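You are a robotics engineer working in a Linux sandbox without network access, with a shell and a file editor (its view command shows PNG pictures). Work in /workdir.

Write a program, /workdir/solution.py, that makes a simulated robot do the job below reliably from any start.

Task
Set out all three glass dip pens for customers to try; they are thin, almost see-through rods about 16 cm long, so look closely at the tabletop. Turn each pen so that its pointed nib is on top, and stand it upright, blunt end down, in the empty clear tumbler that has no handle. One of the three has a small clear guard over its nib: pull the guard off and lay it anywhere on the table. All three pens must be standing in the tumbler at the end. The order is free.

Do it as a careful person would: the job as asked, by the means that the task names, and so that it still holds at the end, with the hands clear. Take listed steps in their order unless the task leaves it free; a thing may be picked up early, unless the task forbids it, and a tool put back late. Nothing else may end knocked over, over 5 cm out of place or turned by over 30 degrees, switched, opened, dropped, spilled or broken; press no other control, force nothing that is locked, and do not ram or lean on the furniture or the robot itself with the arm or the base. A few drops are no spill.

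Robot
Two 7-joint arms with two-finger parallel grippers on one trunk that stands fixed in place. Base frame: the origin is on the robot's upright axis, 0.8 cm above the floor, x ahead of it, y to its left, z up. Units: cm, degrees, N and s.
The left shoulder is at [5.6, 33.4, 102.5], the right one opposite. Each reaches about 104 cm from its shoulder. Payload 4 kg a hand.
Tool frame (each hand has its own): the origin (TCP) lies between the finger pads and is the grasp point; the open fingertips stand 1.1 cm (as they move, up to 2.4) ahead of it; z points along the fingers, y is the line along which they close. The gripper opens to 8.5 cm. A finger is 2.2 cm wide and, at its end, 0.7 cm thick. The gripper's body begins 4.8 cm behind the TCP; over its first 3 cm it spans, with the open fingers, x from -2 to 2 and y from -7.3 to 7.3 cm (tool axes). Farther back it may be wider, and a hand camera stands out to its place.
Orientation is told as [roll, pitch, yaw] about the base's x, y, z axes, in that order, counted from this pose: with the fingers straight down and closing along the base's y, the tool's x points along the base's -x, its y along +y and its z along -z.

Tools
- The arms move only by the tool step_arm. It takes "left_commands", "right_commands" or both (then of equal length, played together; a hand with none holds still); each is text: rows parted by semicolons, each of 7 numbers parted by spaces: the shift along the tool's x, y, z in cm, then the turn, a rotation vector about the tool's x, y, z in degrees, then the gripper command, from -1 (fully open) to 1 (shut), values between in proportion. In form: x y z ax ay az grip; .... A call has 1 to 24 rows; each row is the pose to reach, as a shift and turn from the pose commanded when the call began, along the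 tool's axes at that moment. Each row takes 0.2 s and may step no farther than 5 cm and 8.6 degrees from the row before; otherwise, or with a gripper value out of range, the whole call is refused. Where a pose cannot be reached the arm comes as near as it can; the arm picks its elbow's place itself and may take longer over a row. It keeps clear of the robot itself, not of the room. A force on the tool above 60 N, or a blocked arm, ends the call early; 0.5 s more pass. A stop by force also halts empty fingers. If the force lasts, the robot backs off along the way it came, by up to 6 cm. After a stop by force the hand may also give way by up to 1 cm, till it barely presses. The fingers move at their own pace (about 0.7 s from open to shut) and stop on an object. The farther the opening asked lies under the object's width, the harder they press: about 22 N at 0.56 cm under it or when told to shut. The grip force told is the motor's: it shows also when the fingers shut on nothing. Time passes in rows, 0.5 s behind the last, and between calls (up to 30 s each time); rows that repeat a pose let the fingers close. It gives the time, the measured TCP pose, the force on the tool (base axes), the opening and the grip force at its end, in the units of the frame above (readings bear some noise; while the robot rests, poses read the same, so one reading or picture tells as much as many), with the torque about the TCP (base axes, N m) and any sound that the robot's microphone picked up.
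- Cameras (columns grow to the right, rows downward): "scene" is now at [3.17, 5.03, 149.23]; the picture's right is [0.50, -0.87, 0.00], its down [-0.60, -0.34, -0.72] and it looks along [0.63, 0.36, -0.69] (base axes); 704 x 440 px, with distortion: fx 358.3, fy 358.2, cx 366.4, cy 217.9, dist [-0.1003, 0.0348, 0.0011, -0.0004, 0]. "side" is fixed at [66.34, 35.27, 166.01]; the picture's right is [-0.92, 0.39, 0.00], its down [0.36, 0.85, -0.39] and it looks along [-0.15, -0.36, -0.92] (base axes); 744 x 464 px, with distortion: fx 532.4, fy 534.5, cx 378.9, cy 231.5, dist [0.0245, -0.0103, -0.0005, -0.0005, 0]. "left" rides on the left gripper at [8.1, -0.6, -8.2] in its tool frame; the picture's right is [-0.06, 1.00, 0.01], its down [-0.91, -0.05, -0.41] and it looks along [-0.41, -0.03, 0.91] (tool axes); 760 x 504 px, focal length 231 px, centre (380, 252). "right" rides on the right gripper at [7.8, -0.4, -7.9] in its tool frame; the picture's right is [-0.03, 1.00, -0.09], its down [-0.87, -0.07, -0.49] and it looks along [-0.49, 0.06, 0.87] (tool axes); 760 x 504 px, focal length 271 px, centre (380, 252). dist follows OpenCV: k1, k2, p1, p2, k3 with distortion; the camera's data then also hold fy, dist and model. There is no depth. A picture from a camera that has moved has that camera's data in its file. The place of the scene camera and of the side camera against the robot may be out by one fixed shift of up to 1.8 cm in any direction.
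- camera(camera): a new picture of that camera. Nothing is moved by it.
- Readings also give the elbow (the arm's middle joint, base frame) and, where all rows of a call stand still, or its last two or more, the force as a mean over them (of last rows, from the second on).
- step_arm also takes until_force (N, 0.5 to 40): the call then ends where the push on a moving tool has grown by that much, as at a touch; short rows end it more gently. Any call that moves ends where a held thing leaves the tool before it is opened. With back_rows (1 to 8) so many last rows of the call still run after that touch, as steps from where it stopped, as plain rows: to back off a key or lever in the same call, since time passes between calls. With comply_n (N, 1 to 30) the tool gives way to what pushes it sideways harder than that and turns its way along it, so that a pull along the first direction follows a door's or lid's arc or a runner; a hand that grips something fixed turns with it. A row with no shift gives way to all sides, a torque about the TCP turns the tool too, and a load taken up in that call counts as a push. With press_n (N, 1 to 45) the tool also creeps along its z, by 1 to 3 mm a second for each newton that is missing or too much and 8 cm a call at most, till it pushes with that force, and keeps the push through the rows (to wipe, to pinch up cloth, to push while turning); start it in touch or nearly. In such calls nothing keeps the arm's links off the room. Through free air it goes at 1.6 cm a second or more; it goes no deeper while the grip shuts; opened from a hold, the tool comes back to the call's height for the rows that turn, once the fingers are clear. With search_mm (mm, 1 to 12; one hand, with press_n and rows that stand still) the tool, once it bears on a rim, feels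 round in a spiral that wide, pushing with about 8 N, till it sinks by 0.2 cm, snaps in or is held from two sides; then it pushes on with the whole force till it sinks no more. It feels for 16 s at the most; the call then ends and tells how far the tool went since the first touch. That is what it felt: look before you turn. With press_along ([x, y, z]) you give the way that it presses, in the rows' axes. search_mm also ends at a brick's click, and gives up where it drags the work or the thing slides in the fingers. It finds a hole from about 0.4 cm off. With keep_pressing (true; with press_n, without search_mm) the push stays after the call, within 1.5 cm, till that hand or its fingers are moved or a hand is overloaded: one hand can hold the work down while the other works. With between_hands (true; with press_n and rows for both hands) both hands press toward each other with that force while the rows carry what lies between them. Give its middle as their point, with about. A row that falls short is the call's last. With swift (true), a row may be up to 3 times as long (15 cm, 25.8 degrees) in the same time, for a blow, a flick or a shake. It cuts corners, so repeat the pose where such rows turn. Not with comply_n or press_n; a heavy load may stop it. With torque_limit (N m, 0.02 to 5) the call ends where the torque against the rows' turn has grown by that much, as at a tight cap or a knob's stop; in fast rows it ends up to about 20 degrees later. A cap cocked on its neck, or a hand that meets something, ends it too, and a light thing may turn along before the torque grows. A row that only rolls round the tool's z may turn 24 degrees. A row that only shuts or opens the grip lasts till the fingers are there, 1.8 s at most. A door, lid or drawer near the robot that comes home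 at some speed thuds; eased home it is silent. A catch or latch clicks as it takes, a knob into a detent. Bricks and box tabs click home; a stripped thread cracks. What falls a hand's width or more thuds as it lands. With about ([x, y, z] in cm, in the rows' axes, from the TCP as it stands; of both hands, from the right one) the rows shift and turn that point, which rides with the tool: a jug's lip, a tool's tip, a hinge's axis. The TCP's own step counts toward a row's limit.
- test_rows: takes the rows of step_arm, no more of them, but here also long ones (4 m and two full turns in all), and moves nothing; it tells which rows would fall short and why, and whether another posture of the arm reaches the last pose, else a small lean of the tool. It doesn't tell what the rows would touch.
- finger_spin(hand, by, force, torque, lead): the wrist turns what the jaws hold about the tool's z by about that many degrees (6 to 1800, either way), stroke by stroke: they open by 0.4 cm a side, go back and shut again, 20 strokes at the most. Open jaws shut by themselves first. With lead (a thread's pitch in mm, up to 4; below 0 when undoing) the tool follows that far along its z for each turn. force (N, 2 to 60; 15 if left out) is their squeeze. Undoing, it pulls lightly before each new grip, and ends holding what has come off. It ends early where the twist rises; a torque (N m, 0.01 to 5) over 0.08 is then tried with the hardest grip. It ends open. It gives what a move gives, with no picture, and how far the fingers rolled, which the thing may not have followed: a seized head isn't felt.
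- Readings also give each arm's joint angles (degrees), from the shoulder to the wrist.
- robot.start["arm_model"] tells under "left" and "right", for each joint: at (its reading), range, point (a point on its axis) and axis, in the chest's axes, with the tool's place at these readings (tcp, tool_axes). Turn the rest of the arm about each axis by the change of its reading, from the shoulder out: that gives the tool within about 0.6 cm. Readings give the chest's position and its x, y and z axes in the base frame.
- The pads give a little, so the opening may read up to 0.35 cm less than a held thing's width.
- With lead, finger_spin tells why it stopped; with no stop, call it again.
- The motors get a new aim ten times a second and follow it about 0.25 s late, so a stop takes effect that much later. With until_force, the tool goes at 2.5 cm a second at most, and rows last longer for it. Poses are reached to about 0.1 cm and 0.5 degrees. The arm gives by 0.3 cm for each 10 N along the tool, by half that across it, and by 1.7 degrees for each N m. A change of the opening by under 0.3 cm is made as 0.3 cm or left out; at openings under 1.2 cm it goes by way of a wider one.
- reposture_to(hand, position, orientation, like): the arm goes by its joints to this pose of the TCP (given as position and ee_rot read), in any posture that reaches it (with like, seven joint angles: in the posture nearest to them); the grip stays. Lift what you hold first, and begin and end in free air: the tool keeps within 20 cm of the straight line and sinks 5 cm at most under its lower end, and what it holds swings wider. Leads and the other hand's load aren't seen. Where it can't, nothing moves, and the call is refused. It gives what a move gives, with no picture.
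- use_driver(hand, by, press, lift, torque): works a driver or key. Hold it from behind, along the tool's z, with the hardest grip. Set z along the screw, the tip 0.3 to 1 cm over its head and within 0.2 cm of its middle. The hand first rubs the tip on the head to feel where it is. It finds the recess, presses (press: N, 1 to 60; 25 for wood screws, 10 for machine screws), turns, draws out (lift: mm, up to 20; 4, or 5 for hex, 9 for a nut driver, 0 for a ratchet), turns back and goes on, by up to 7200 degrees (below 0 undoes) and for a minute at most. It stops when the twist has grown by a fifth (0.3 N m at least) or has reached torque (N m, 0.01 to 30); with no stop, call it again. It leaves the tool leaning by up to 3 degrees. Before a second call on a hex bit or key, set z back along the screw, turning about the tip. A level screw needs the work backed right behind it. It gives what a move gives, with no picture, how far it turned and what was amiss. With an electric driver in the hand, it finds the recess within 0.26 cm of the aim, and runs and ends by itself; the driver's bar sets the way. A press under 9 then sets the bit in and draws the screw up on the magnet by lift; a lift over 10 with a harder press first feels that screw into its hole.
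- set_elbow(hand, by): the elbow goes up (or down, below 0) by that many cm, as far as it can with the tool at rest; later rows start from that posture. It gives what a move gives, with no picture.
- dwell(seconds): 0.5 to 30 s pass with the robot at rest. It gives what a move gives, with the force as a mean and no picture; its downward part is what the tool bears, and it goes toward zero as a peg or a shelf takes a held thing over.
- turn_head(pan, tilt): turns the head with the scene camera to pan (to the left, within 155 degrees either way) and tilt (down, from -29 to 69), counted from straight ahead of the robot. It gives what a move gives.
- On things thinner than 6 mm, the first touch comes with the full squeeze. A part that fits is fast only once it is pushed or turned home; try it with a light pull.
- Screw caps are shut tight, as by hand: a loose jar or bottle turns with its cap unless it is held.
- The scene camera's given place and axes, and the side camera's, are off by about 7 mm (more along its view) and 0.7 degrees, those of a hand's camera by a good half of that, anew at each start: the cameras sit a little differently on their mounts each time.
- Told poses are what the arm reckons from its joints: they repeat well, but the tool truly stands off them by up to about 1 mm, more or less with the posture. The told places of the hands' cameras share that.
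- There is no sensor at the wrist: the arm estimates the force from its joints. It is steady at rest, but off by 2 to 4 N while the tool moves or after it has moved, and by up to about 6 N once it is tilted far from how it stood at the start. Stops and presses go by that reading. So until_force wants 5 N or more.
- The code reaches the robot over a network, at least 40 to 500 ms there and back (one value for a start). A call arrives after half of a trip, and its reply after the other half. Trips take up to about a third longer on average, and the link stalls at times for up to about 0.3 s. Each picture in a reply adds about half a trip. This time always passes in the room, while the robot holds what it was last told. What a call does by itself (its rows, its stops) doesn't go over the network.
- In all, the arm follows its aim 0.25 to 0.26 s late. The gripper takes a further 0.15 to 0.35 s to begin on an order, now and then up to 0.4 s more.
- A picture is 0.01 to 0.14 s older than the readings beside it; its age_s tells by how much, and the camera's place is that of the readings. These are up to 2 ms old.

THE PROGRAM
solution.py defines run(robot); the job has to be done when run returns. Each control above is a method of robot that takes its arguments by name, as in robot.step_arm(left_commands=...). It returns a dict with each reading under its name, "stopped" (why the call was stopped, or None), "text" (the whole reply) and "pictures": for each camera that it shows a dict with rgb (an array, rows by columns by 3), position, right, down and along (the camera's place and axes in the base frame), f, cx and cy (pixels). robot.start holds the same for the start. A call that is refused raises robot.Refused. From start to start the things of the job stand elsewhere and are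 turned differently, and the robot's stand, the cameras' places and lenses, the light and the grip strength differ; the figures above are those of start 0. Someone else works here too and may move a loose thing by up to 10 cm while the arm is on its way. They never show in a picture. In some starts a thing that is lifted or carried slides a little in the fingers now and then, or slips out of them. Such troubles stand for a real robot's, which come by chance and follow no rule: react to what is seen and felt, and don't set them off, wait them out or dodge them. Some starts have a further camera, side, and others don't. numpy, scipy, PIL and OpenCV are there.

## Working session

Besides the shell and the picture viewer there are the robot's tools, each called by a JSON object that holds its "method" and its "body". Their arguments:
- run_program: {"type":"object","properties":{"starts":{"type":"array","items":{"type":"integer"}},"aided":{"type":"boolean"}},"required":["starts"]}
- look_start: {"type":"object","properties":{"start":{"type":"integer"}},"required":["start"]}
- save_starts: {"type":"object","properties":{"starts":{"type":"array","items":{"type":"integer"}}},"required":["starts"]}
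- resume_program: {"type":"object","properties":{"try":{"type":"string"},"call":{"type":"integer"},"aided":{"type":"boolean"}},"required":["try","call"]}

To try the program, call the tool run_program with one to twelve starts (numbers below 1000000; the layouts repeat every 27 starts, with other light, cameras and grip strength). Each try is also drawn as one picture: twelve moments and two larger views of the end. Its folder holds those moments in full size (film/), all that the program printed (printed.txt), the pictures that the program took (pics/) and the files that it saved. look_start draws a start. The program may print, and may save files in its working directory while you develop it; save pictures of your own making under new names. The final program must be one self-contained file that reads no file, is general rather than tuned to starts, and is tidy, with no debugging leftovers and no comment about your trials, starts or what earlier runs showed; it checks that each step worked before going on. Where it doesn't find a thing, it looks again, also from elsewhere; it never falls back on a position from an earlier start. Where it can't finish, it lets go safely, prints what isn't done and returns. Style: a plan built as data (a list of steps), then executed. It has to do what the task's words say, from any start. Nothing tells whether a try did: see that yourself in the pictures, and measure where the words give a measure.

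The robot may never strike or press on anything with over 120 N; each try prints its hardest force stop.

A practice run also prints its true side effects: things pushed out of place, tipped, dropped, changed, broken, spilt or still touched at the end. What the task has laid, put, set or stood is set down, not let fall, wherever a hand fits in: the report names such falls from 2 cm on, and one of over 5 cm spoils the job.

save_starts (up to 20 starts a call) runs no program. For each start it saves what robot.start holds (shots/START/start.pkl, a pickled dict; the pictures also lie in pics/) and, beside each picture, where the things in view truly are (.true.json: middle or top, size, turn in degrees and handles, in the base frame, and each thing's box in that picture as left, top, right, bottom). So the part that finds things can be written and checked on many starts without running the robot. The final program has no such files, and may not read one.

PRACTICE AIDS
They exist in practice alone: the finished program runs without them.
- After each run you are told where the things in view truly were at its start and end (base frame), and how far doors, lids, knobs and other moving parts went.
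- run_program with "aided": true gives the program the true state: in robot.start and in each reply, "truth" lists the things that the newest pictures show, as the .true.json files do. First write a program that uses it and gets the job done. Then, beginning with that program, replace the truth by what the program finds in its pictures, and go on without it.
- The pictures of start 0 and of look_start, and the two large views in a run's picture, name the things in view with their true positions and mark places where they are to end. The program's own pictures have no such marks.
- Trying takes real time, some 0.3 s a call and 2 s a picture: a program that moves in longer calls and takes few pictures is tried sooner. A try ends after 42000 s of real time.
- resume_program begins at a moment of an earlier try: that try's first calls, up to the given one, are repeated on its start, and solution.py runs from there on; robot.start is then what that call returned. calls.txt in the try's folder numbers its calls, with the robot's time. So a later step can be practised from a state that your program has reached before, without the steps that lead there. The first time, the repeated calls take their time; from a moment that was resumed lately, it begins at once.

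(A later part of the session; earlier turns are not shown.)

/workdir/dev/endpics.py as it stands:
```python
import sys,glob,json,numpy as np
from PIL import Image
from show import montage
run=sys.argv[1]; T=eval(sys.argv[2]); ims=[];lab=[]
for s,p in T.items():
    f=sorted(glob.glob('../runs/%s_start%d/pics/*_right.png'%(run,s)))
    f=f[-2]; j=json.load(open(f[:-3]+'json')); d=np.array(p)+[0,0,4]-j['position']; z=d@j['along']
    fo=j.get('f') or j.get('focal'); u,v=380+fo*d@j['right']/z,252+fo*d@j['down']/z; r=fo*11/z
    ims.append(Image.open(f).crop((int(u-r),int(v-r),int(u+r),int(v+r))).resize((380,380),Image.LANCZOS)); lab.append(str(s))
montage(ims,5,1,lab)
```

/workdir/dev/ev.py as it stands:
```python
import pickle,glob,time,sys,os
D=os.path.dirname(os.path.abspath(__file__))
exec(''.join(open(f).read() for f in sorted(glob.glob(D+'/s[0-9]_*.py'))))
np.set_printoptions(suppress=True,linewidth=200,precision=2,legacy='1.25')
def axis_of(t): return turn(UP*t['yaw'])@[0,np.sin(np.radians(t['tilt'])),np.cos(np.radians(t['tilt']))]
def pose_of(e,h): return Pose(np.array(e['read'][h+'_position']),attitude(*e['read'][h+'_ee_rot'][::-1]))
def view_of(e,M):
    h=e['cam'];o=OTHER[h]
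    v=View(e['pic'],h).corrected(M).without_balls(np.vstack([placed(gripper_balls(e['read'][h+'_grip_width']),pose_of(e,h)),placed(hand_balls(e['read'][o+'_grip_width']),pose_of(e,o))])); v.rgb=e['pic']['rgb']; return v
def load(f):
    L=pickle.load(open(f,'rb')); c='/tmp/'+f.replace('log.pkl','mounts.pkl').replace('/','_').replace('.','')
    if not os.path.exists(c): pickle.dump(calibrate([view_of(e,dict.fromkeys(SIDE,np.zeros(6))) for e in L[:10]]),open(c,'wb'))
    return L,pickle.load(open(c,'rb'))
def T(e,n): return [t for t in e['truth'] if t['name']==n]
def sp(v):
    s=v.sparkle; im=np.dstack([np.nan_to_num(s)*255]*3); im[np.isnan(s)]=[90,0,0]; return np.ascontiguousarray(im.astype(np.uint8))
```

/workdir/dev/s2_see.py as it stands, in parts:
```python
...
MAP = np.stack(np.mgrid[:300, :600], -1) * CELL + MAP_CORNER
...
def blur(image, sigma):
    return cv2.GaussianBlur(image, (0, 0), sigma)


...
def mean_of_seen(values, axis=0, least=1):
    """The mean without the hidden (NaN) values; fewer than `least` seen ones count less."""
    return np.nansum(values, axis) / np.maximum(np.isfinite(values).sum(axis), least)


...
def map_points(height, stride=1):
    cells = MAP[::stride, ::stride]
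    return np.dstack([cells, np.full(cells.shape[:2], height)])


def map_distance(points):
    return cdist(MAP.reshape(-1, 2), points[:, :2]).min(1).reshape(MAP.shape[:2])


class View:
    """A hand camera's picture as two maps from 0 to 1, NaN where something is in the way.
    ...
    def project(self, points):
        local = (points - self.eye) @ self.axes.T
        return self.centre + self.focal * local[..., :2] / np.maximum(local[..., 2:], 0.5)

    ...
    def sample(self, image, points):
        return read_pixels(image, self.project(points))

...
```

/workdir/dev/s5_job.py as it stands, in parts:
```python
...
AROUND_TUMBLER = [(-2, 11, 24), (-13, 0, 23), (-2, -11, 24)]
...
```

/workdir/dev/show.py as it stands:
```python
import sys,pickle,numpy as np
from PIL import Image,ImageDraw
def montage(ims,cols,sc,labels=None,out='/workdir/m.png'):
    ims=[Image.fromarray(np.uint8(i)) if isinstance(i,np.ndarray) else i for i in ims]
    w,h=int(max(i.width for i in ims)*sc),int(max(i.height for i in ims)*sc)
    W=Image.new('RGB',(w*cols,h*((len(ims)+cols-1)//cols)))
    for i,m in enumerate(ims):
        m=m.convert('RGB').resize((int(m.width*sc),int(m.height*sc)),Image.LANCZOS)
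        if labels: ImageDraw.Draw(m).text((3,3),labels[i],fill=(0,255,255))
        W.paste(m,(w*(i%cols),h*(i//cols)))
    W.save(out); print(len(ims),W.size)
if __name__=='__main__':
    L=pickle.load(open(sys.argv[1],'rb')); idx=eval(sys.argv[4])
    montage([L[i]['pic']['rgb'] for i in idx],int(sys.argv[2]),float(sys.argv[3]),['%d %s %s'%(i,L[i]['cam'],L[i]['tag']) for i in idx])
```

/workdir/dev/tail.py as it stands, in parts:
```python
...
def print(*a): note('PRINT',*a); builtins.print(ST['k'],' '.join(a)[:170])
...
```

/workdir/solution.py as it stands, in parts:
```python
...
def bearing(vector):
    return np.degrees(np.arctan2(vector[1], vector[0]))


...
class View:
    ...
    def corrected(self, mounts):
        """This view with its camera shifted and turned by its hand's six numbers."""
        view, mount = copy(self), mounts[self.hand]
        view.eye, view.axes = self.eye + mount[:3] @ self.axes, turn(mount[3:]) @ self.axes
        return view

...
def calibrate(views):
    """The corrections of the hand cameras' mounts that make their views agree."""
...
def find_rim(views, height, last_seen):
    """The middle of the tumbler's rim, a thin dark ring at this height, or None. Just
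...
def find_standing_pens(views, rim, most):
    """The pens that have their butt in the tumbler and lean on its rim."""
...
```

{"method": "run_program", "body": {"starts": [2727,5484,8296,11109,14136,17054,20080,23160,26132,29158]}}

```text
start 2727: the program ran to its end; ended at 432 s after 204 calls; force stops 0; side effects: none; picture: runs/025_start2727/film.png
truly, at the start (base frame, cm): glass pen middle [64.9, 19.5, 79.6], turned -175.0 degrees; rinse glass middle [73.3, 4.0, 83.5], turned 171.0 degrees; glass pen middle [60.9, 19.1, 79.6], turned -175.0 degrees; glass pen middle [68.9, 19.9, 79.6], turned -175.0 degrees; pen box middle [73.7, 40.7, 81.0], turned -85.0 degrees; pen box middle [73.4, 45.4, 81.0], turned -85.0 degrees; pen box lid middle [73.7, 40.7, 80.3], turned -85.0 degrees; pen box lid middle [73.4, 45.4, 80.3], turned -85.0 degrees; pen box middle [73.3, 49.9, 81.0], turned -85.0 degrees; nib guard middle [65.6, 12.2, 79.9], turned -175.0 degrees; pen box lid middle [73.3, 49.9, 80.3], turned -85.0 degrees; pen box middle [72.3, 54.6, 81.0], turned -85.0 degrees; pen box lid middle [72.3, 54.6, 80.3], turned -85.0 degrees; pen box middle [72.2, 59.7, 81.0], turned -89.0 degrees; maple letter set middle [66.8, 66.4, 81.3], turned -86.0 degrees; pen box lid middle [72.2, 59.7, 80.3], turned -89.0 degrees
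truly, at the end (base frame, cm): glass pen middle [71.7, 2.6, 86.8], turned -99.0 degrees; rinse glass middle [73.3, 4.0, 83.5], turned 171.0 degrees; glass pen middle [72.0, 5.5, 86.8], turned 11.0 degrees; glass pen middle [74.0, 2.0, 86.8], turned -168.0 degrees; pen box middle [73.7, 40.7, 81.0], turned -85.0 degrees; pen box lid middle [73.7, 40.7, 80.3], turned -85.0 degrees; pen box middle [73.4, 45.4, 81.0], turned -85.0 degrees; pen box lid middle [73.4, 45.4, 80.3], turned -85.0 degrees; pen box middle [73.3, 49.9, 81.0], turned -85.0 degrees; pen box lid middle [73.3, 49.9, 80.3], turned -85.0 degrees; pen box middle [72.3, 54.6, 81.0], turned -85.0 degrees; pen box lid middle [72.3, 54.6, 80.3], turned -85.0 degrees; pen box middle [72.2, 59.7, 81.0], turned -89.0 degrees; pen box lid middle [72.2, 59.7, 80.3], turned -89.0 degrees; price card middle [84.7, 53.0, 87.7], turned -85.0 degrees; nib guard middle [70.0, -9.9, 79.7], turned -180.0 degrees
truly, parts that move: top stock unit drawer slides from 0 (shut) to 515 (open) mm: 0 at the start, 0 to 0 on the way, 0 at the end; ink pad lid turns from 0 (shut) to 120 (open) degrees: -0 at the start, -0 to -0 on the way, -0 at the end; cupboard door turns from 0 (shut) to 108 (open) degrees: 0 at the start, 0 to 0 on the way, 0 at the end; second stock unit drawer slides from 0 (shut) to 515 (open) mm: 0 at the start, 0 to 0 on the way, 0 at the end; bath start key slides from 0 (shut) to 3 (open) mm: -0 at the start, -0 to -0 on the way, -0 at the end; bath timer dial turns from 0 (shut) to 180 (open) degrees: 0 at the start, 0 to 0 on the way, 0 at the end
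Could not see that it stands: 1 pens are seen in the tumbler, not 2.
All three pens stand in the tumbler.

start 5484: the program ran to its end; ended at 376 s after 172 calls; force stops 0; side effects: none; picture: runs/025_start5484/film.png
truly, at the start (base frame, cm): glass pen middle [67.0, 23.7, 80.3], turned -177.0 degrees; rinse glass middle [66.7, 7.1, 84.1], turned -156.0 degrees; glass pen middle [63.1, 23.5, 80.3], turned -177.0 degrees; glass pen middle [71.0, 24.0, 80.3], turned -177.0 degrees; nib guard middle [67.5, 16.5, 80.5], turned -177.0 degrees
truly, at the end (base frame, cm): glass pen middle [66.2, 5.1, 87.4], turned 168.0 degrees; rinse glass middle [66.7, 7.1, 84.1], turned -156.0 degrees; glass pen middle [64.1, 7.2, 88.0], turned -105.0 degrees; glass pen middle [68.7, 4.9, 88.9], turned -31.0 degrees; nib guard middle [69.9, -25.7, 80.4], turned -180.0 degrees; pen box middle [76.6, 44.8, 81.6], turned -87.0 degrees; pen box lid middle [76.6, 44.8, 80.9], turned -87.0 degrees; pen box middle [76.5, 49.3, 81.6], turned -87.0 degrees; pen box lid middle [76.5, 49.3, 80.9], turned -87.0 degrees; pen box middle [76.6, 53.8, 81.6], turned -87.0 degrees; pen box lid middle [76.6, 53.8, 80.9], turned -87.0 degrees; pen box middle [75.8, 58.5, 81.6], turned -87.0 degrees; pen box lid middle [75.8, 58.5, 80.9], turned -87.0 degrees
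truly, parts that move: ink pad lid turns from 0 (shut) to 120 (open) degrees: -0 at the start, -0 to -0 on the way, -0 at the end; parcel scale tare button slides from 0 (shut) to 2 (open) mm: -0 at the start, -0 to -0 on the way, -0 at the end; top stock unit drawer slides from 0 (shut) to 515 (open) mm: 0 at the start, 0 to 0 on the way, 0 at the end; cupboard door turns from 0 (shut) to 108 (open) degrees: 0 at the start, 0 to 0 on the way, 0 at the end; bath timer dial turns from 0 (shut) to 180 (open) degrees: 0 at the start, 0 to 0 on the way, 0 at the end; top supply unit drawer slides from 0 (shut) to 515 (open) mm: 0 at the start, 0 to 0 on the way, 0 at the end; second stock unit drawer slides from 0 (shut) to 515 (open) mm: 0 at the start, 0 to 0 on the way, 0 at the end; bath start key slides from 0 (shut) to 3 (open) mm: -0 at the start, -0 to -0 on the way, -0 at the end
All three pens stand in the tumbler.

start 8296: the program ran to its end; ended at 347 s after 169 calls; force stops 0; side effects: none; picture: runs/025_start8296/film.png
truly, at the start (base frame, cm): glass pen middle [62.3, 11.9, 79.4], turned 175.0 degrees; rinse glass middle [59.0, -1.2, 83.3], turned -46.0 degrees; glass pen middle [58.3, 12.3, 79.4], turned 175.0 degrees; glass pen middle [66.2, 11.5, 79.4], turned 175.0 degrees; pen box middle [75.0, 31.3, 80.8], turned -95.0 degrees; pen box lid middle [75.0, 31.3, 80.1], turned -95.0 degrees; pen box middle [75.5, 35.7, 80.8], turned -95.0 degrees; pen box lid middle [75.5, 35.7, 80.1], turned -95.0 degrees; nib guard middle [61.6, 4.6, 79.7], turned 175.0 degrees; pen box middle [76.3, 40.2, 80.8], turned -95.0 degrees; pen box lid middle [76.3, 40.2, 80.1], turned -95.0 degrees; pen box middle [76.2, 44.9, 80.8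], turned -95.0 degrees
truly, at the end (base frame, cm): glass pen middle [59.1, -3.2, 86.6], turned -178.0 degrees; rinse glass middle [59.0, -1.2, 83.3], turned -46.0 degrees; glass pen middle [57.3, -2.5, 86.7], turned 134.0 degrees; glass pen middle [57.5, 0.3, 86.6], turned -147.0 degrees; pen box middle [75.0, 31.3, 80.8], turned -95.0 degrees; pen box middle [75.5, 35.7, 80.8], turned -95.0 degrees; pen box lid middle [75.0, 31.3, 80.1], turned -95.0 degrees; pen box lid middle [75.5, 35.7, 80.1], turned -95.0 degrees; pen box middle [76.3, 40.2, 80.8], turned -95.0 degrees; pen box lid middle [76.3, 40.2, 80.1], turned -95.0 degrees; pen box middle [76.2, 44.9, 80.8], turned -95.0 degrees; nib guard middle [70.0, -17.8, 79.5], turned -179.0 degrees; pen box lid middle [76.2, 44.9, 80.1], turned -95.0 degrees; pen box middle [77.1, 50.0, 80.8], turned -99.0 degrees; pen box lid middle [77.1, 50.0, 80.1], turned -99.0 degrees; maple letter set middle [73.0, 57.6, 81.1], turned -96.0 degrees
truly, parts that move: ink pad lid turns from 0 (shut) to 120 (open) degrees: -0 at the start, -0 to -0 on the way, -0 at the end; top stock unit drawer slides from 0 (shut) to 515 (open) mm: 0 at the start, 0 to 0 on the way, 0 at the end; second stock unit drawer slides from 0 (shut) to 515 (open) mm: 0 at the start, 0 to 0 on the way, 0 at the end
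All three pens stand in the tumbler.

start 11109: the program ran to its end; ended at 322 s after 174 calls; force stops 0; side effects: none; picture: runs/025_start11109/film.png
truly, at the start (base frame, cm): glass pen middle [63.0, 16.3, 80.6], turned -175.0 degrees; rinse glass middle [71.0, -34.0, 84.4], turned -115.0 degrees; glass pen middle [59.0, 15.9, 80.6], turned -175.0 degrees; glass pen middle [67.0, 16.7, 80.6], turned -175.0 degrees; nib guard middle [63.7, 9.0, 80.8], turned -175.0 degrees
truly, at the end (base frame, cm): glass pen middle [70.8, -36.0, 87.7], turned 167.0 degrees; rinse glass middle [71.0, -34.0, 84.4], turned -115.0 degrees; glass pen middle [69.9, -32.2, 87.7], turned 150.0 degrees; glass pen middle [68.9, -34.4, 87.8], turned -175.0 degrees; pen box middle [71.8, 37.7, 81.9], turned -85.0 degrees; pen box middle [71.5, 42.2, 81.9], turned -85.0 degrees; pen box lid middle [71.8, 37.7, 81.2], turned -85.0 degrees; pen box lid middle [71.5, 42.2, 81.2], turned -85.0 degrees; pen box middle [71.4, 46.7, 81.9], turned -85.0 degrees; pen box lid middle [71.4, 46.7, 81.2], turned -85.0 degrees; pen box middle [70.4, 51.4, 81.9], turned -85.0 degrees; pen box lid middle [70.4, 51.4, 81.2], turned -85.0 degrees; pen box middle [70.4, 56.5, 81.9], turned -89.0 degrees; pen box lid middle [70.4, 56.5, 81.2], turned -89.0 degrees; price card middle [82.8, 49.9, 88.6], turned -85.0 degrees; maple letter set middle [64.9, 63.2, 82.1], turned -86.0 degrees
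truly, parts that move: top stock unit drawer slides from 0 (shut) to 515 (open) mm: 0 at the start, 0 to 0 on the way, 0 at the end; ink pad lid turns from 0 (shut) to 120 (open) degrees: -0 at the start, -0 to -0 on the way, -0 at the end; parcel scale tare button slides from 0 (shut) to 2 (open) mm: -0 at the start, -0 to -0 on the way, -0 at the end; top supply unit drawer slides from 0 (shut) to 515 (open) mm: 0 at the start, 0 to 0 on the way, 0 at the end; second stock unit drawer slides from 0 (shut) to 515 (open) mm: 0 at the start, 0 to 0 on the way, 0 at the end; printer power switch slides from 0 (shut) to 10 (open) mm: 0 at the start, 0 to 0 on the way, 0 at the end; print key slides from 0 (shut) to 3 (open) mm: -0 at the start, -0 to -0 on the way, -0 at the end
All three pens stand in the tumbler.

start 14136: the program ran to its end; ended at 335 s after 171 calls; force stops 0; side effects: none; picture: runs/025_start14136/film.png
truly, at the start (base frame, cm): glass pen middle [67.2, 10.7, 80.1], turned 173.0 degrees; rinse glass middle [78.3, -23.1, 83.9], turned 82.0 degrees; glass pen middle [63.2, 11.1, 80.1], turned 173.0 degrees; glass pen middle [71.2, 10.2, 80.1], turned 173.0 degrees; nib guard middle [66.3, 3.4, 80.3], turned 173.0 degrees
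truly, at the end (base frame, cm): glass pen middle [76.6, -24.4, 87.3], turned 169.0 degrees; rinse glass middle [78.3, -23.1, 83.9], turned 82.0 degrees; glass pen middle [76.8, -21.7, 87.2], turned -132.0 degrees; glass pen middle [78.4, -25.1, 87.2], turned 113.0 degrees; pen box middle [80.4, 29.7, 81.4], turned -97.0 degrees; pen box middle [81.1, 34.2, 81.4], turned -97.0 degrees; pen box lid middle [80.4, 29.7, 80.7], turned -97.0 degrees; pen box lid middle [81.1, 34.2, 80.7], turned -97.0 degrees; pen box middle [81.9, 38.6, 81.4], turned -97.0 degrees; pen box lid middle [81.9, 38.6, 80.7], turned -97.0 degrees; pen box middle [81.9, 43.3, 81.4], turned -97.0 degrees; pen box lid middle [81.9, 43.3, 80.7], turned -97.0 degrees; price card middle [70.6, 64.4, 82.5], turned -93.0 degrees; maple letter set middle [79.1, 56.1, 81.7], turned -98.0 degrees; pen box middle [83.0, 48.4, 81.4], turned -101.0 degrees; maple letter set middle [79.1, 56.0, 81.0], turned -99.0 degrees
truly, parts that move: ink pad lid turns from 0 (shut) to 120 (open) degrees: -0 at the start, -0 to -0 on the way, -0 at the end; parcel scale tare button slides from 0 (shut) to 2 (open) mm: -0 at the start, -0 to -0 on the way, -0 at the end; top stock unit drawer slides from 0 (shut) to 515 (open) mm: 0 at the start, 0 to 0 on the way, 0 at the end; second stock unit drawer slides from 0 (shut) to 515 (open) mm: 0 at the start, 0 to 0 on the way, 0 at the end; bath timer dial turns from 0 (shut) to 180 (open) degrees: 0 at the start, 0 to 0 on the way, 0 at the end; bath start key slides from 0 (shut) to 3 (open) mm: -0 at the start, -0 to -0 on the way, -0 at the end; printer power switch slides from 0 (shut) to 10 (open) mm: 0 at the start, 0 to 0 on the way, 0 at the end; print key slides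 from 0 (shut) to 3 (open) mm: -0 at the start, -0 to -0 on the way, -0 at the end
All three pens stand in the tumbler.

start 17054: the program ran to its end; ended at 371 s after 181 calls; force stops 0; side effects: none; picture: runs/025_start17054/film.png
truly, at the start (base frame, cm): glass pen middle [61.4, 11.9, 79.5], turned 178.0 degrees; rinse glass middle [69.2, -42.4, 83.3], turned -132.0 degrees; glass pen middle [57.4, 12.1, 79.5], turned 178.0 degrees; glass pen middle [65.4, 11.8, 79.5], turned 178.0 degrees
truly, at the end (base frame, cm): glass pen middle [67.8, -44.0, 86.6], turned 152.0 degrees; rinse glass middle [69.2, -42.4, 83.3], turned -132.0 degrees; glass pen middle [71.1, -41.6, 86.6], turned -146.0 degrees; glass pen middle [70.6, -43.9, 86.7], turned -140.0 degrees; pen box middle [73.2, 36.5, 80.8], turned -92.0 degrees; pen box middle [72.9, 32.0, 80.8], turned -92.0 degrees; pen box middle [73.7, 41.0, 80.8], turned -92.0 degrees; pen box lid middle [73.2, 36.5, 80.1], turned -92.0 degrees; pen box lid middle [72.9, 32.0, 80.1], turned -92.0 degrees; pen box lid middle [73.7, 41.0, 80.1], turned -92.0 degrees; pen box middle [73.3, 45.7, 80.8], turned -92.0 degrees; pen box lid middle [73.3, 45.7, 80.1], turned -92.0 degrees; pen box middle [73.9, 50.8, 80.8], turned -96.0 degrees; pen box lid middle [73.9, 50.8, 80.1], turned -96.0 degrees; maple letter set middle [69.4, 58.2, 81.0], turned -93.0 degrees; maple letter set middle [69.7, 58.1, 80.7], turned -93.0 degrees
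truly, parts that move: ink pad lid turns from 0 (shut) to 120 (open) degrees: -0 at the start, -0 to -0 on the way, -0 at the end; parcel scale tare button slides from 0 (shut) to 2 (open) mm: -0 at the start, -0 to -0 on the way, -0 at the end; top stock unit drawer slides from 0 (shut) to 515 (open) mm: 0 at the start, 0 to 0 on the way, 0 at the end; second stock unit drawer slides from 0 (shut) to 515 (open) mm: 0 at the start, 0 to 0 on the way, 0 at the end; top supply unit drawer slides from 0 (shut) to 515 (open) mm: 0 at the start, 0 to 0 on the way, 0 at the end; print key slides from 0 (shut) to 3 (open) mm: -0 at the start, -0 to -0 on the way, -0 at the end; printer power switch slides from 0 (shut) to 10 (open) mm: 0 at the start, 0 to 0 on the way, 0 at the end; bath start key slides from 0 (shut) to 3 (open) mm: -0 at the start, -0 to -0 on the way, -0 at the end
All three pens stand in the tumbler.

start 20080: the program ran to its end; ended at 293 s after 169 calls; force stops 0; side effects: none; picture: runs/025_start20080/film.png
truly, at the start (base frame, cm): glass pen middle [58.9, 21.7, 81.3], turned -174.0 degrees; rinse glass middle [69.8, 5.3, 85.2], turned -69.0 degrees; glass pen middle [54.9, 21.3, 81.3], turned -174.0 degrees; glass pen middle [62.9, 22.1, 81.3], turned -174.0 degrees; nib guard middle [59.6, 14.5, 81.6], turned -174.0 degrees
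truly, at the end (base frame, cm): glass pen middle [71.0, 3.7, 88.5], turned -149.0 degrees; rinse glass middle [69.8, 5.3, 85.2], turned -69.0 degrees; glass pen middle [67.9, 6.1, 88.5], turned -73.0 degrees; glass pen middle [68.9, 3.4, 88.5], turned -162.0 degrees; pen box middle [67.6, 43.2, 82.7], turned -84.0 degrees; pen box lid middle [67.6, 43.2, 82.0], turned -84.0 degrees; pen box middle [67.3, 47.7, 82.7], turned -84.0 degrees; pen box lid middle [67.3, 47.7, 82.0], turned -84.0 degrees; pen box middle [67.1, 52.2, 82.7], turned -84.0 degrees; pen box lid middle [67.1, 52.2, 82.0], turned -84.0 degrees; pen box middle [66.1, 56.9, 82.7], turned -84.0 degrees; pen box lid middle [66.1, 56.9, 82.0], turned -84.0 degrees; price card middle [78.5, 55.4, 89.4], turned -84.0 degrees; ink bottle cap middle [85.9, 47.5, 95.6], turned -74.0 degrees; pen box middle [66.0, 62.0, 82.7], turned -88.0 degrees; price card middle [84.6, 56.7, 101.0], turned -87.0 degrees
truly, parts that move: ink pad lid turns from 0 (shut) to 120 (open) degrees: -0 at the start, -0 to -0 on the way, -0 at the end; top stock unit drawer slides from 0 (shut) to 515 (open) mm: 0 at the start, 0 to 0 on the way, 0 at the end; second stock unit drawer slides from 0 (shut) to 515 (open) mm: 0 at the start, 0 to 0 on the way, 0 at the end; bath timer dial turns from 0 (shut) to 180 (open) degrees: 0 at the start, 0 to 0 on the way, 0 at the end; bath start key slides from 0 (shut) to 3 (open) mm: -0 at the start, -0 to -0 on the way, -0 at the end
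All three pens stand in the tumbler.

start 23160: the program ran to its end; ended at 364 s after 170 calls; force stops 0; side effects: none; picture: runs/025_start23160/film.png
truly, at the start (base frame, cm): glass pen middle [67.2, 19.2, 79.4], turned -178.0 degrees; rinse glass middle [76.1, -0.3, 83.3], turned -74.0 degrees; glass pen middle [63.2, 19.1, 79.4], turned -178.0 degrees; glass pen middle [71.2, 19.3, 79.4], turned -178.0 degrees; nib guard middle [67.4, 11.9, 79.7], turned -178.0 degrees
truly, at the end (base frame, cm): glass pen middle [77.3, -1.9, 86.6], turned 128.0 degrees; rinse glass middle [76.1, -0.3, 83.3], turned -74.0 degrees; glass pen middle [74.3, 0.7, 86.6], turned -126.0 degrees; glass pen middle [75.0, -2.1, 86.6], turned -151.0 degrees; pen box middle [77.4, 39.4, 80.8], turned -89.0 degrees; pen box lid middle [77.4, 39.4, 80.1], turned -89.0 degrees; nib guard middle [70.1, -17.8, 79.5], turned -180.0 degrees; pen box middle [77.5, 44.5, 80.8], turned -88.0 degrees; pen box lid middle [77.5, 44.5, 80.1], turned -88.0 degrees; pen box middle [77.6, 49.0, 80.8], turned -88.0 degrees; pen box lid middle [77.6, 49.0, 80.1], turned -88.0 degrees; pen box middle [77.0, 53.7, 80.8], turned -88.0 degrees; pen box lid middle [77.0, 53.7, 80.1], turned -88.0 degrees; pen box middle [77.3, 58.8, 80.8], turned -92.0 degrees; pen box lid middle [77.3, 58.8, 80.1], turned -92.0 degrees
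truly, parts that move: ink pad lid turns from 0 (shut) to 120 (open) degrees: -0 at the start, -0 to -0 on the way, -0 at the end; parcel scale tare button slides from 0 (shut) to 2 (open) mm: -0 at the start, -0 to -0 on the way, -0 at the end; top stock unit drawer slides from 0 (shut) to 515 (open) mm: 0 at the start, 0 to 0 on the way, 0 at the end; second stock unit drawer slides from 0 (shut) to 515 (open) mm: 0 at the start, 0 to 0 on the way, 0 at the end; cupboard door turns from 0 (shut) to 108 (open) degrees: 0 at the start, 0 to 0 on the way, 0 at the end; bath start key slides from 0 (shut) to 3 (open) mm: -0 at the start, -0 to -0 on the way, -0 at the end; bath timer dial turns from 0 (shut) to 180 (open) degrees: 0 at the start, 0 to 0 on the way, 0 at the end
All three pens stand in the tumbler.

start 26132: the program ran to its end; ended at 350 s after 169 calls; force stops 0; side effects: none; picture: runs/025_start26132/film.png
truly, at the start (base frame, cm): glass pen middle [65.5, 11.7, 81.3], turned 176.0 degrees; rinse glass middle [69.8, -25.1, 85.1], turned -161.0 degrees; glass pen middle [61.5, 12.0, 81.3], turned 176.0 degrees; glass pen middle [69.5, 11.5, 81.3], turned 176.0 degrees; nib guard middle [65.0, 4.5, 81.5], turned 176.0 degrees
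truly, at the end (base frame, cm): glass pen middle [68.8, -26.8, 88.5], turned 150.0 degrees; rinse glass middle [69.8, -25.1, 85.1], turned -161.0 degrees; glass pen middle [68.2, -23.3, 88.8], turned -134.0 degrees; glass pen middle [71.5, -26.3, 88.5], turned -108.0 degrees; pen box middle [77.8, 31.4, 82.6], turned -94.0 degrees; pen box middle [78.2, 35.9, 82.6], turned -94.0 degrees; pen box lid middle [77.8, 31.4, 81.9], turned -94.0 degrees; pen box lid middle [78.2, 35.9, 81.9], turned -94.0 degrees; pen box middle [78.9, 40.4, 82.6], turned -94.0 degrees; pen box lid middle [78.9, 40.4, 81.9], turned -94.0 degrees; pen box middle [78.7, 45.1, 82.6], turned -94.0 degrees; pen box lid middle [78.7, 45.1, 81.9], turned -94.0 degrees; pen box middle [79.5, 50.2, 82.6], turned -98.0 degrees; maple letter set middle [75.2, 57.7, 83.0], turned -95.0 degrees; pen box lid middle [79.5, 50.2, 81.9], turned -98.0 degrees; price card middle [66.3, 65.6, 83.8], turned -90.0 degrees
truly, parts that move: ink pad lid turns from 0 (shut) to 120 (open) degrees: -0 at the start, -0 to -0 on the way, -0 at the end; parcel scale tare button slides from 0 (shut) to 2 (open) mm: -0 at the start, -0 to -0 on the way, -0 at the end; top stock unit drawer slides from 0 (shut) to 515 (open) mm: 0 at the start, 0 to 0 on the way, 0 at the end; second stock unit drawer slides from 0 (shut) to 515 (open) mm: 0 at the start, 0 to 0 on the way, 0 at the end; bath start key slides from 0 (shut) to 3 (open) mm: -0 at the start, -0 to -0 on the way, -0 at the end; printer power switch slides from 0 (shut) to 10 (open) mm: 0 at the start, 0 to 0 on the way, 0 at the end; print key slides from 0 (shut) to 3 (open) mm: -0 at the start, -0 to -0 on the way, -0 at the end; bath timer dial turns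 from 0 (shut) to 180 (open) degrees: 0 at the start, 0 to 0 on the way, 0 at the end
All three pens stand in the tumbler.

start 29158: the program ran to its end; ended at 301 s after 172 calls; force stops 0; side effects: none; picture: runs/025_start29158/film.png
truly, at the start (base frame, cm): glass pen middle [63.6, 23.0, 80.2], turned -175.0 degrees; rinse glass middle [64.2, -22.9, 84.1], turned -80.0 degrees; glass pen middle [59.6, 22.6, 80.2], turned -175.0 degrees; glass pen middle [67.6, 23.4, 80.2], turned -175.0 degrees; nib guard middle [64.3, 15.7, 80.5], turned -175.0 degrees
truly, at the end (base frame, cm): glass pen middle [64.7, -24.9, 87.4], turned 174.0 degrees; rinse glass middle [64.2, -22.9, 84.1], turned -80.0 degrees; glass pen middle [62.5, -24.0, 87.4], turned 162.0 degrees; glass pen middle [63.1, -21.2, 87.4], turned -109.0 degrees; pen box middle [72.5, 44.4, 81.5], turned -85.0 degrees; pen box lid middle [72.5, 44.4, 80.9], turned -85.0 degrees; pen box middle [72.2, 48.9, 81.5], turned -85.0 degrees; pen box lid middle [72.2, 48.9, 80.9], turned -85.0 degrees; pen box middle [72.1, 53.4, 81.5], turned -85.0 degrees; pen box lid middle [72.1, 53.4, 80.9], turned -85.0 degrees; pen box middle [71.1, 58.1, 81.5], turned -85.0 degrees; pen box lid middle [71.1, 58.1, 80.9], turned -85.0 degrees; price card middle [83.5, 56.5, 88.3], turned -85.0 degrees; pen box middle [71.1, 63.2, 81.5], turned -89.0 degrees; ink bottle cap middle [90.9, 48.6, 94.4], turned -75.0 degrees; pen box lid middle [71.1, 63.2, 80.9], turned -89.0 degrees
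truly, parts that move: ink pad lid turns from 0 (shut) to 120 (open) degrees: -0 at the start, -0 to -0 on the way, -0 at the end; top stock unit drawer slides from 0 (shut) to 515 (open) mm: 0 at the start, 0 to 0 on the way, 0 at the end; parcel scale tare button slides from 0 (shut) to 2 (open) mm: -0 at the start, -0 to -0 on the way, -0 at the end; second stock unit drawer slides from 0 (shut) to 515 (open) mm: 0 at the start, 0 to 0 on the way, 0 at the end
All three pens stand in the tumbler.
```

```bash
cd /workdir/dev; T="{2727:(73.3,4,83.5),5484:(66.7,7.1,84.1),8296:(59,-1.2,83.3),11109:(71,-34,84.4),14136:(78.3,-23.1,83.9),17054:(69.2,-42.4,83.3),20080:(69.8,5.3,85.2),23160:(76.1,-.3,83.3),26132:(69.8,-25.1,85.1),29158:(64.2,-22.9,84.1)}"; sed -i 's/(380,380)/(300,300)/' endpics.py; python endpics.py 025 "$T"; cp ../m.png ../m_end.png; cat > v4.py <<E
from ev import *
import json
from PIL import Image
from show import montage
T=$T
def pic(f):
    j=json.load(open(f[:-3]+'json')); j['rgb']=np.array(Image.open(f).convert('RGB')); j.setdefault('cx',380); j.setdefault('cy',252); return j
ims=[];lab=[]
for s in (11109,14136,17054,20080,26132,29158):
    F=sorted(glob.glob('../runs/025_start%d/pics/*t.png'%s))[-13:]; z=T[s][2]-3.8; P=[pic(f) for f in F]; V=[View(p,'right') for p in P]
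    sp=blur(np.float32(mean_of_seen(np.array([v.sample(v.sparkle,map_points(z)) for v in V]))),2); sp=sp-1.5*blur(sp,9)
    sp[(MAP[...,0]>76)|(MAP[...,0]<59)|(MAP[...,1]>9)|(MAP[...,1]<-33)|(map_distance(np.array([T[s]]))<6)]=-9
    g=np.append(MAP[np.unravel_index(sp.argmax(),sp.shape)],z)
    ok=[i for i,v in enumerate(V) if np.all(abs(v.project(g)-[380,170])<[340,140])]; i=min(ok,key=lambda i:norm(V[i].eye-g)); u,v=V[i].project(g); r=60
    ims.append(Image.fromarray(P[i]['rgb']).crop((int(u-r),int(v-r),int(u+r),int(v+r))).resize((240,240),Image.LANCZOS)); lab.append('%d %s'%(s,g[:2].round()))
F=sorted(glob.glob('../runs/025_start2727/pics/*t.png')); rim=np.array([73.3,4,87.6])
near=[f for f in F if 'right' in f and min(norm(np.array(pic(f)['position'])-rim-o) for o in AROUND_TUMBLER)<7]; print([f[-13:-10] for f in near])
pickle.dump((ims,lab),open('/tmp/g.pkl','wb')); montage(ims,6,1,lab)
E
python v4.py; grep -n reposture ../runs/025_start2727/calls.txt
```

```text
10 (1500, 600)
['061', '080', '091', '094', '096', '146', '156', '159', '161', '236', '238']
6 (1440, 240)
1:1 16.3 s reposture_to
2:2 18.2 s reposture_to
134:134 287.0 s reposture_to
135:135 289.7 s reposture_to
```

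View /workdir/m_end.png

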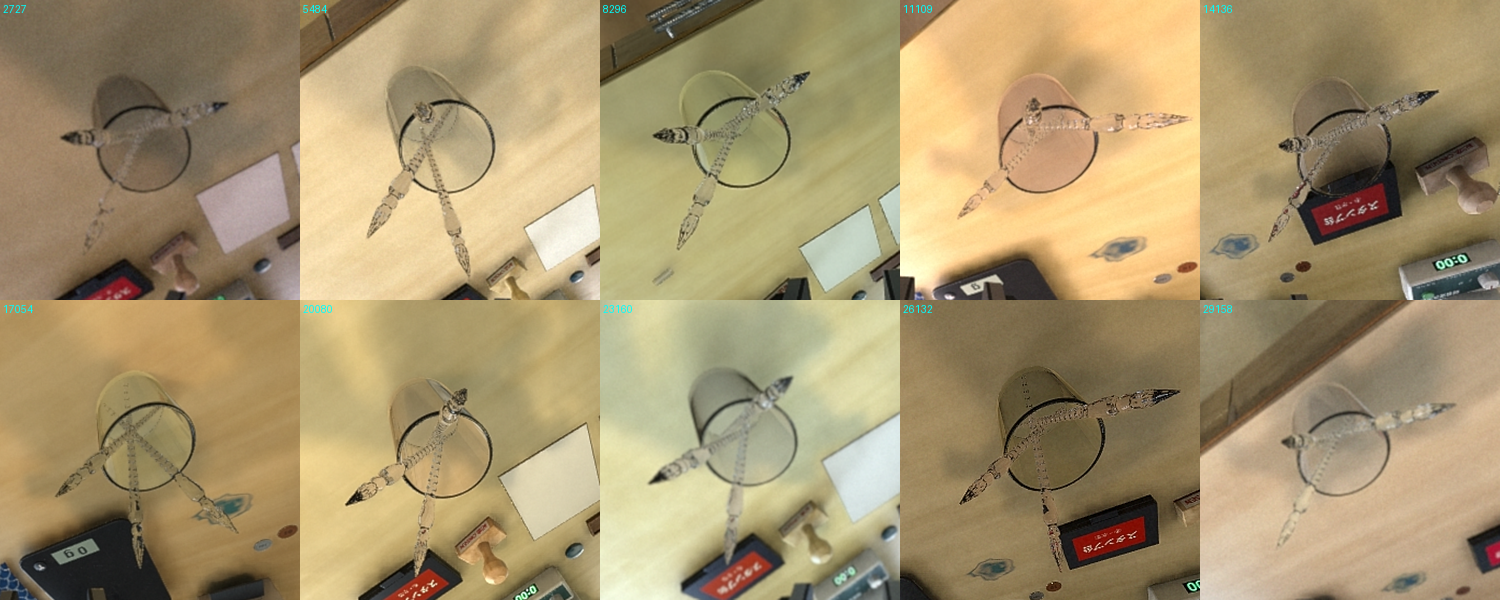

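View /workdir/m.png

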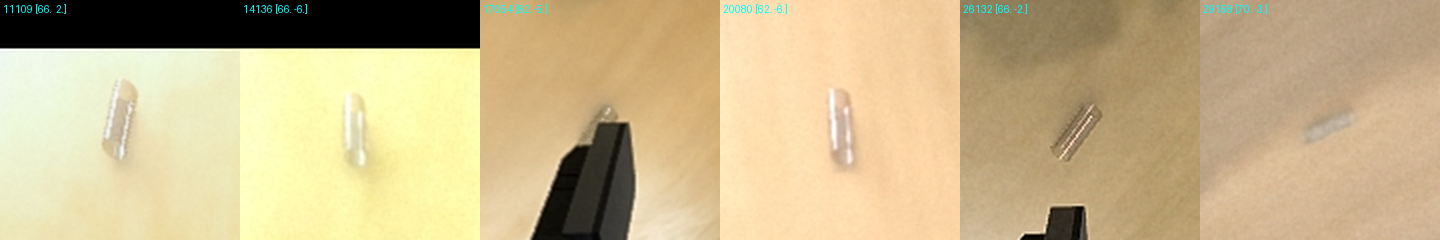

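```bash
cd /workdir/dev; md5sum ../solution.py final_v2.py ../runs/025_start2727/solution.py; grep -c -i "truth\|pickle\|debug" ../solution.py; cat > v5.py <<'E'
from ev import *
import ev, json
from PIL import Image
from show import montage
def pic(f):
    j=json.load(open(f[:-3]+'json')); j['rgb']=np.array(Image.open(f).convert('RGB')); j.setdefault('cx',380); j.setdefault('cy',252); return j
D='../runs/025_start2727/pics/'
P=[pic(D+'%s_right.png'%n) for n in ('156','159','161')]; V=[View(p,'right') for p in P]
S=[f for f in sorted(glob.glob(D+'*t.png')) if not f.split('/')[-1].startswith('000')][:10]
M=calibrate([View(pic(f),'left' if 'left' in f else 'right') for f in S]); V=[v.corrected(M) for v in V]
rim=find_rim(V,87.7,np.array([73.3,4,87.7])); ev.GOOD_STANDING_PEN=-1
print(rim,[(round(bearing(p.axis)),round(p.match,2)) for p in find_standing_pens(V,rim,3)])
ims=[]
for p,v in zip(P,V):
    u,w=v.project(rim); ims.append(Image.fromarray(p['rgb']).crop((int(u-120),int(w-120),int(u+120),int(w+120))).resize((360,360),Image.LANCZOS))
montage(ims,3,1)
E
python v5.py
```

```text
201d49051d0ea8bc9850579e6a5aa6b4  ../solution.py
201d49051d0ea8bc9850579e6a5aa6b4  final_v2.py
201d49051d0ea8bc9850579e6a5aa6b4  ../runs/025_start2727/solution.py
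0
[73.22  4.   87.7 ] [(-161, 0.41), (-83, 0.37), (-154, 0.05)]
3 (1080, 360)
```

View /workdir/m.png

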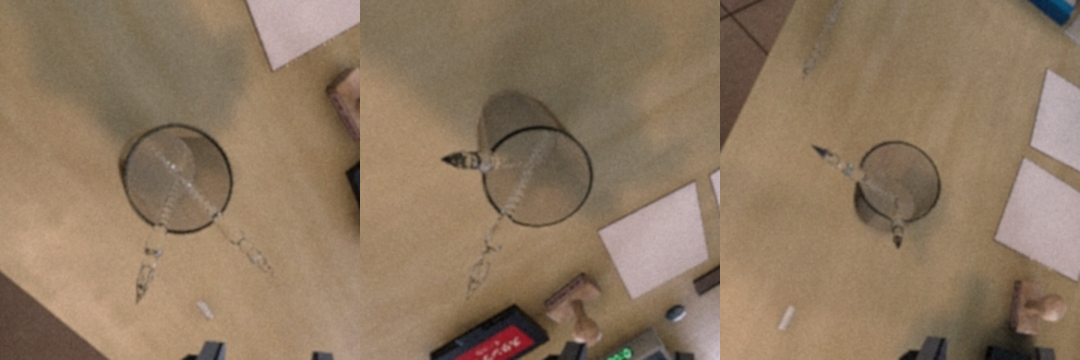

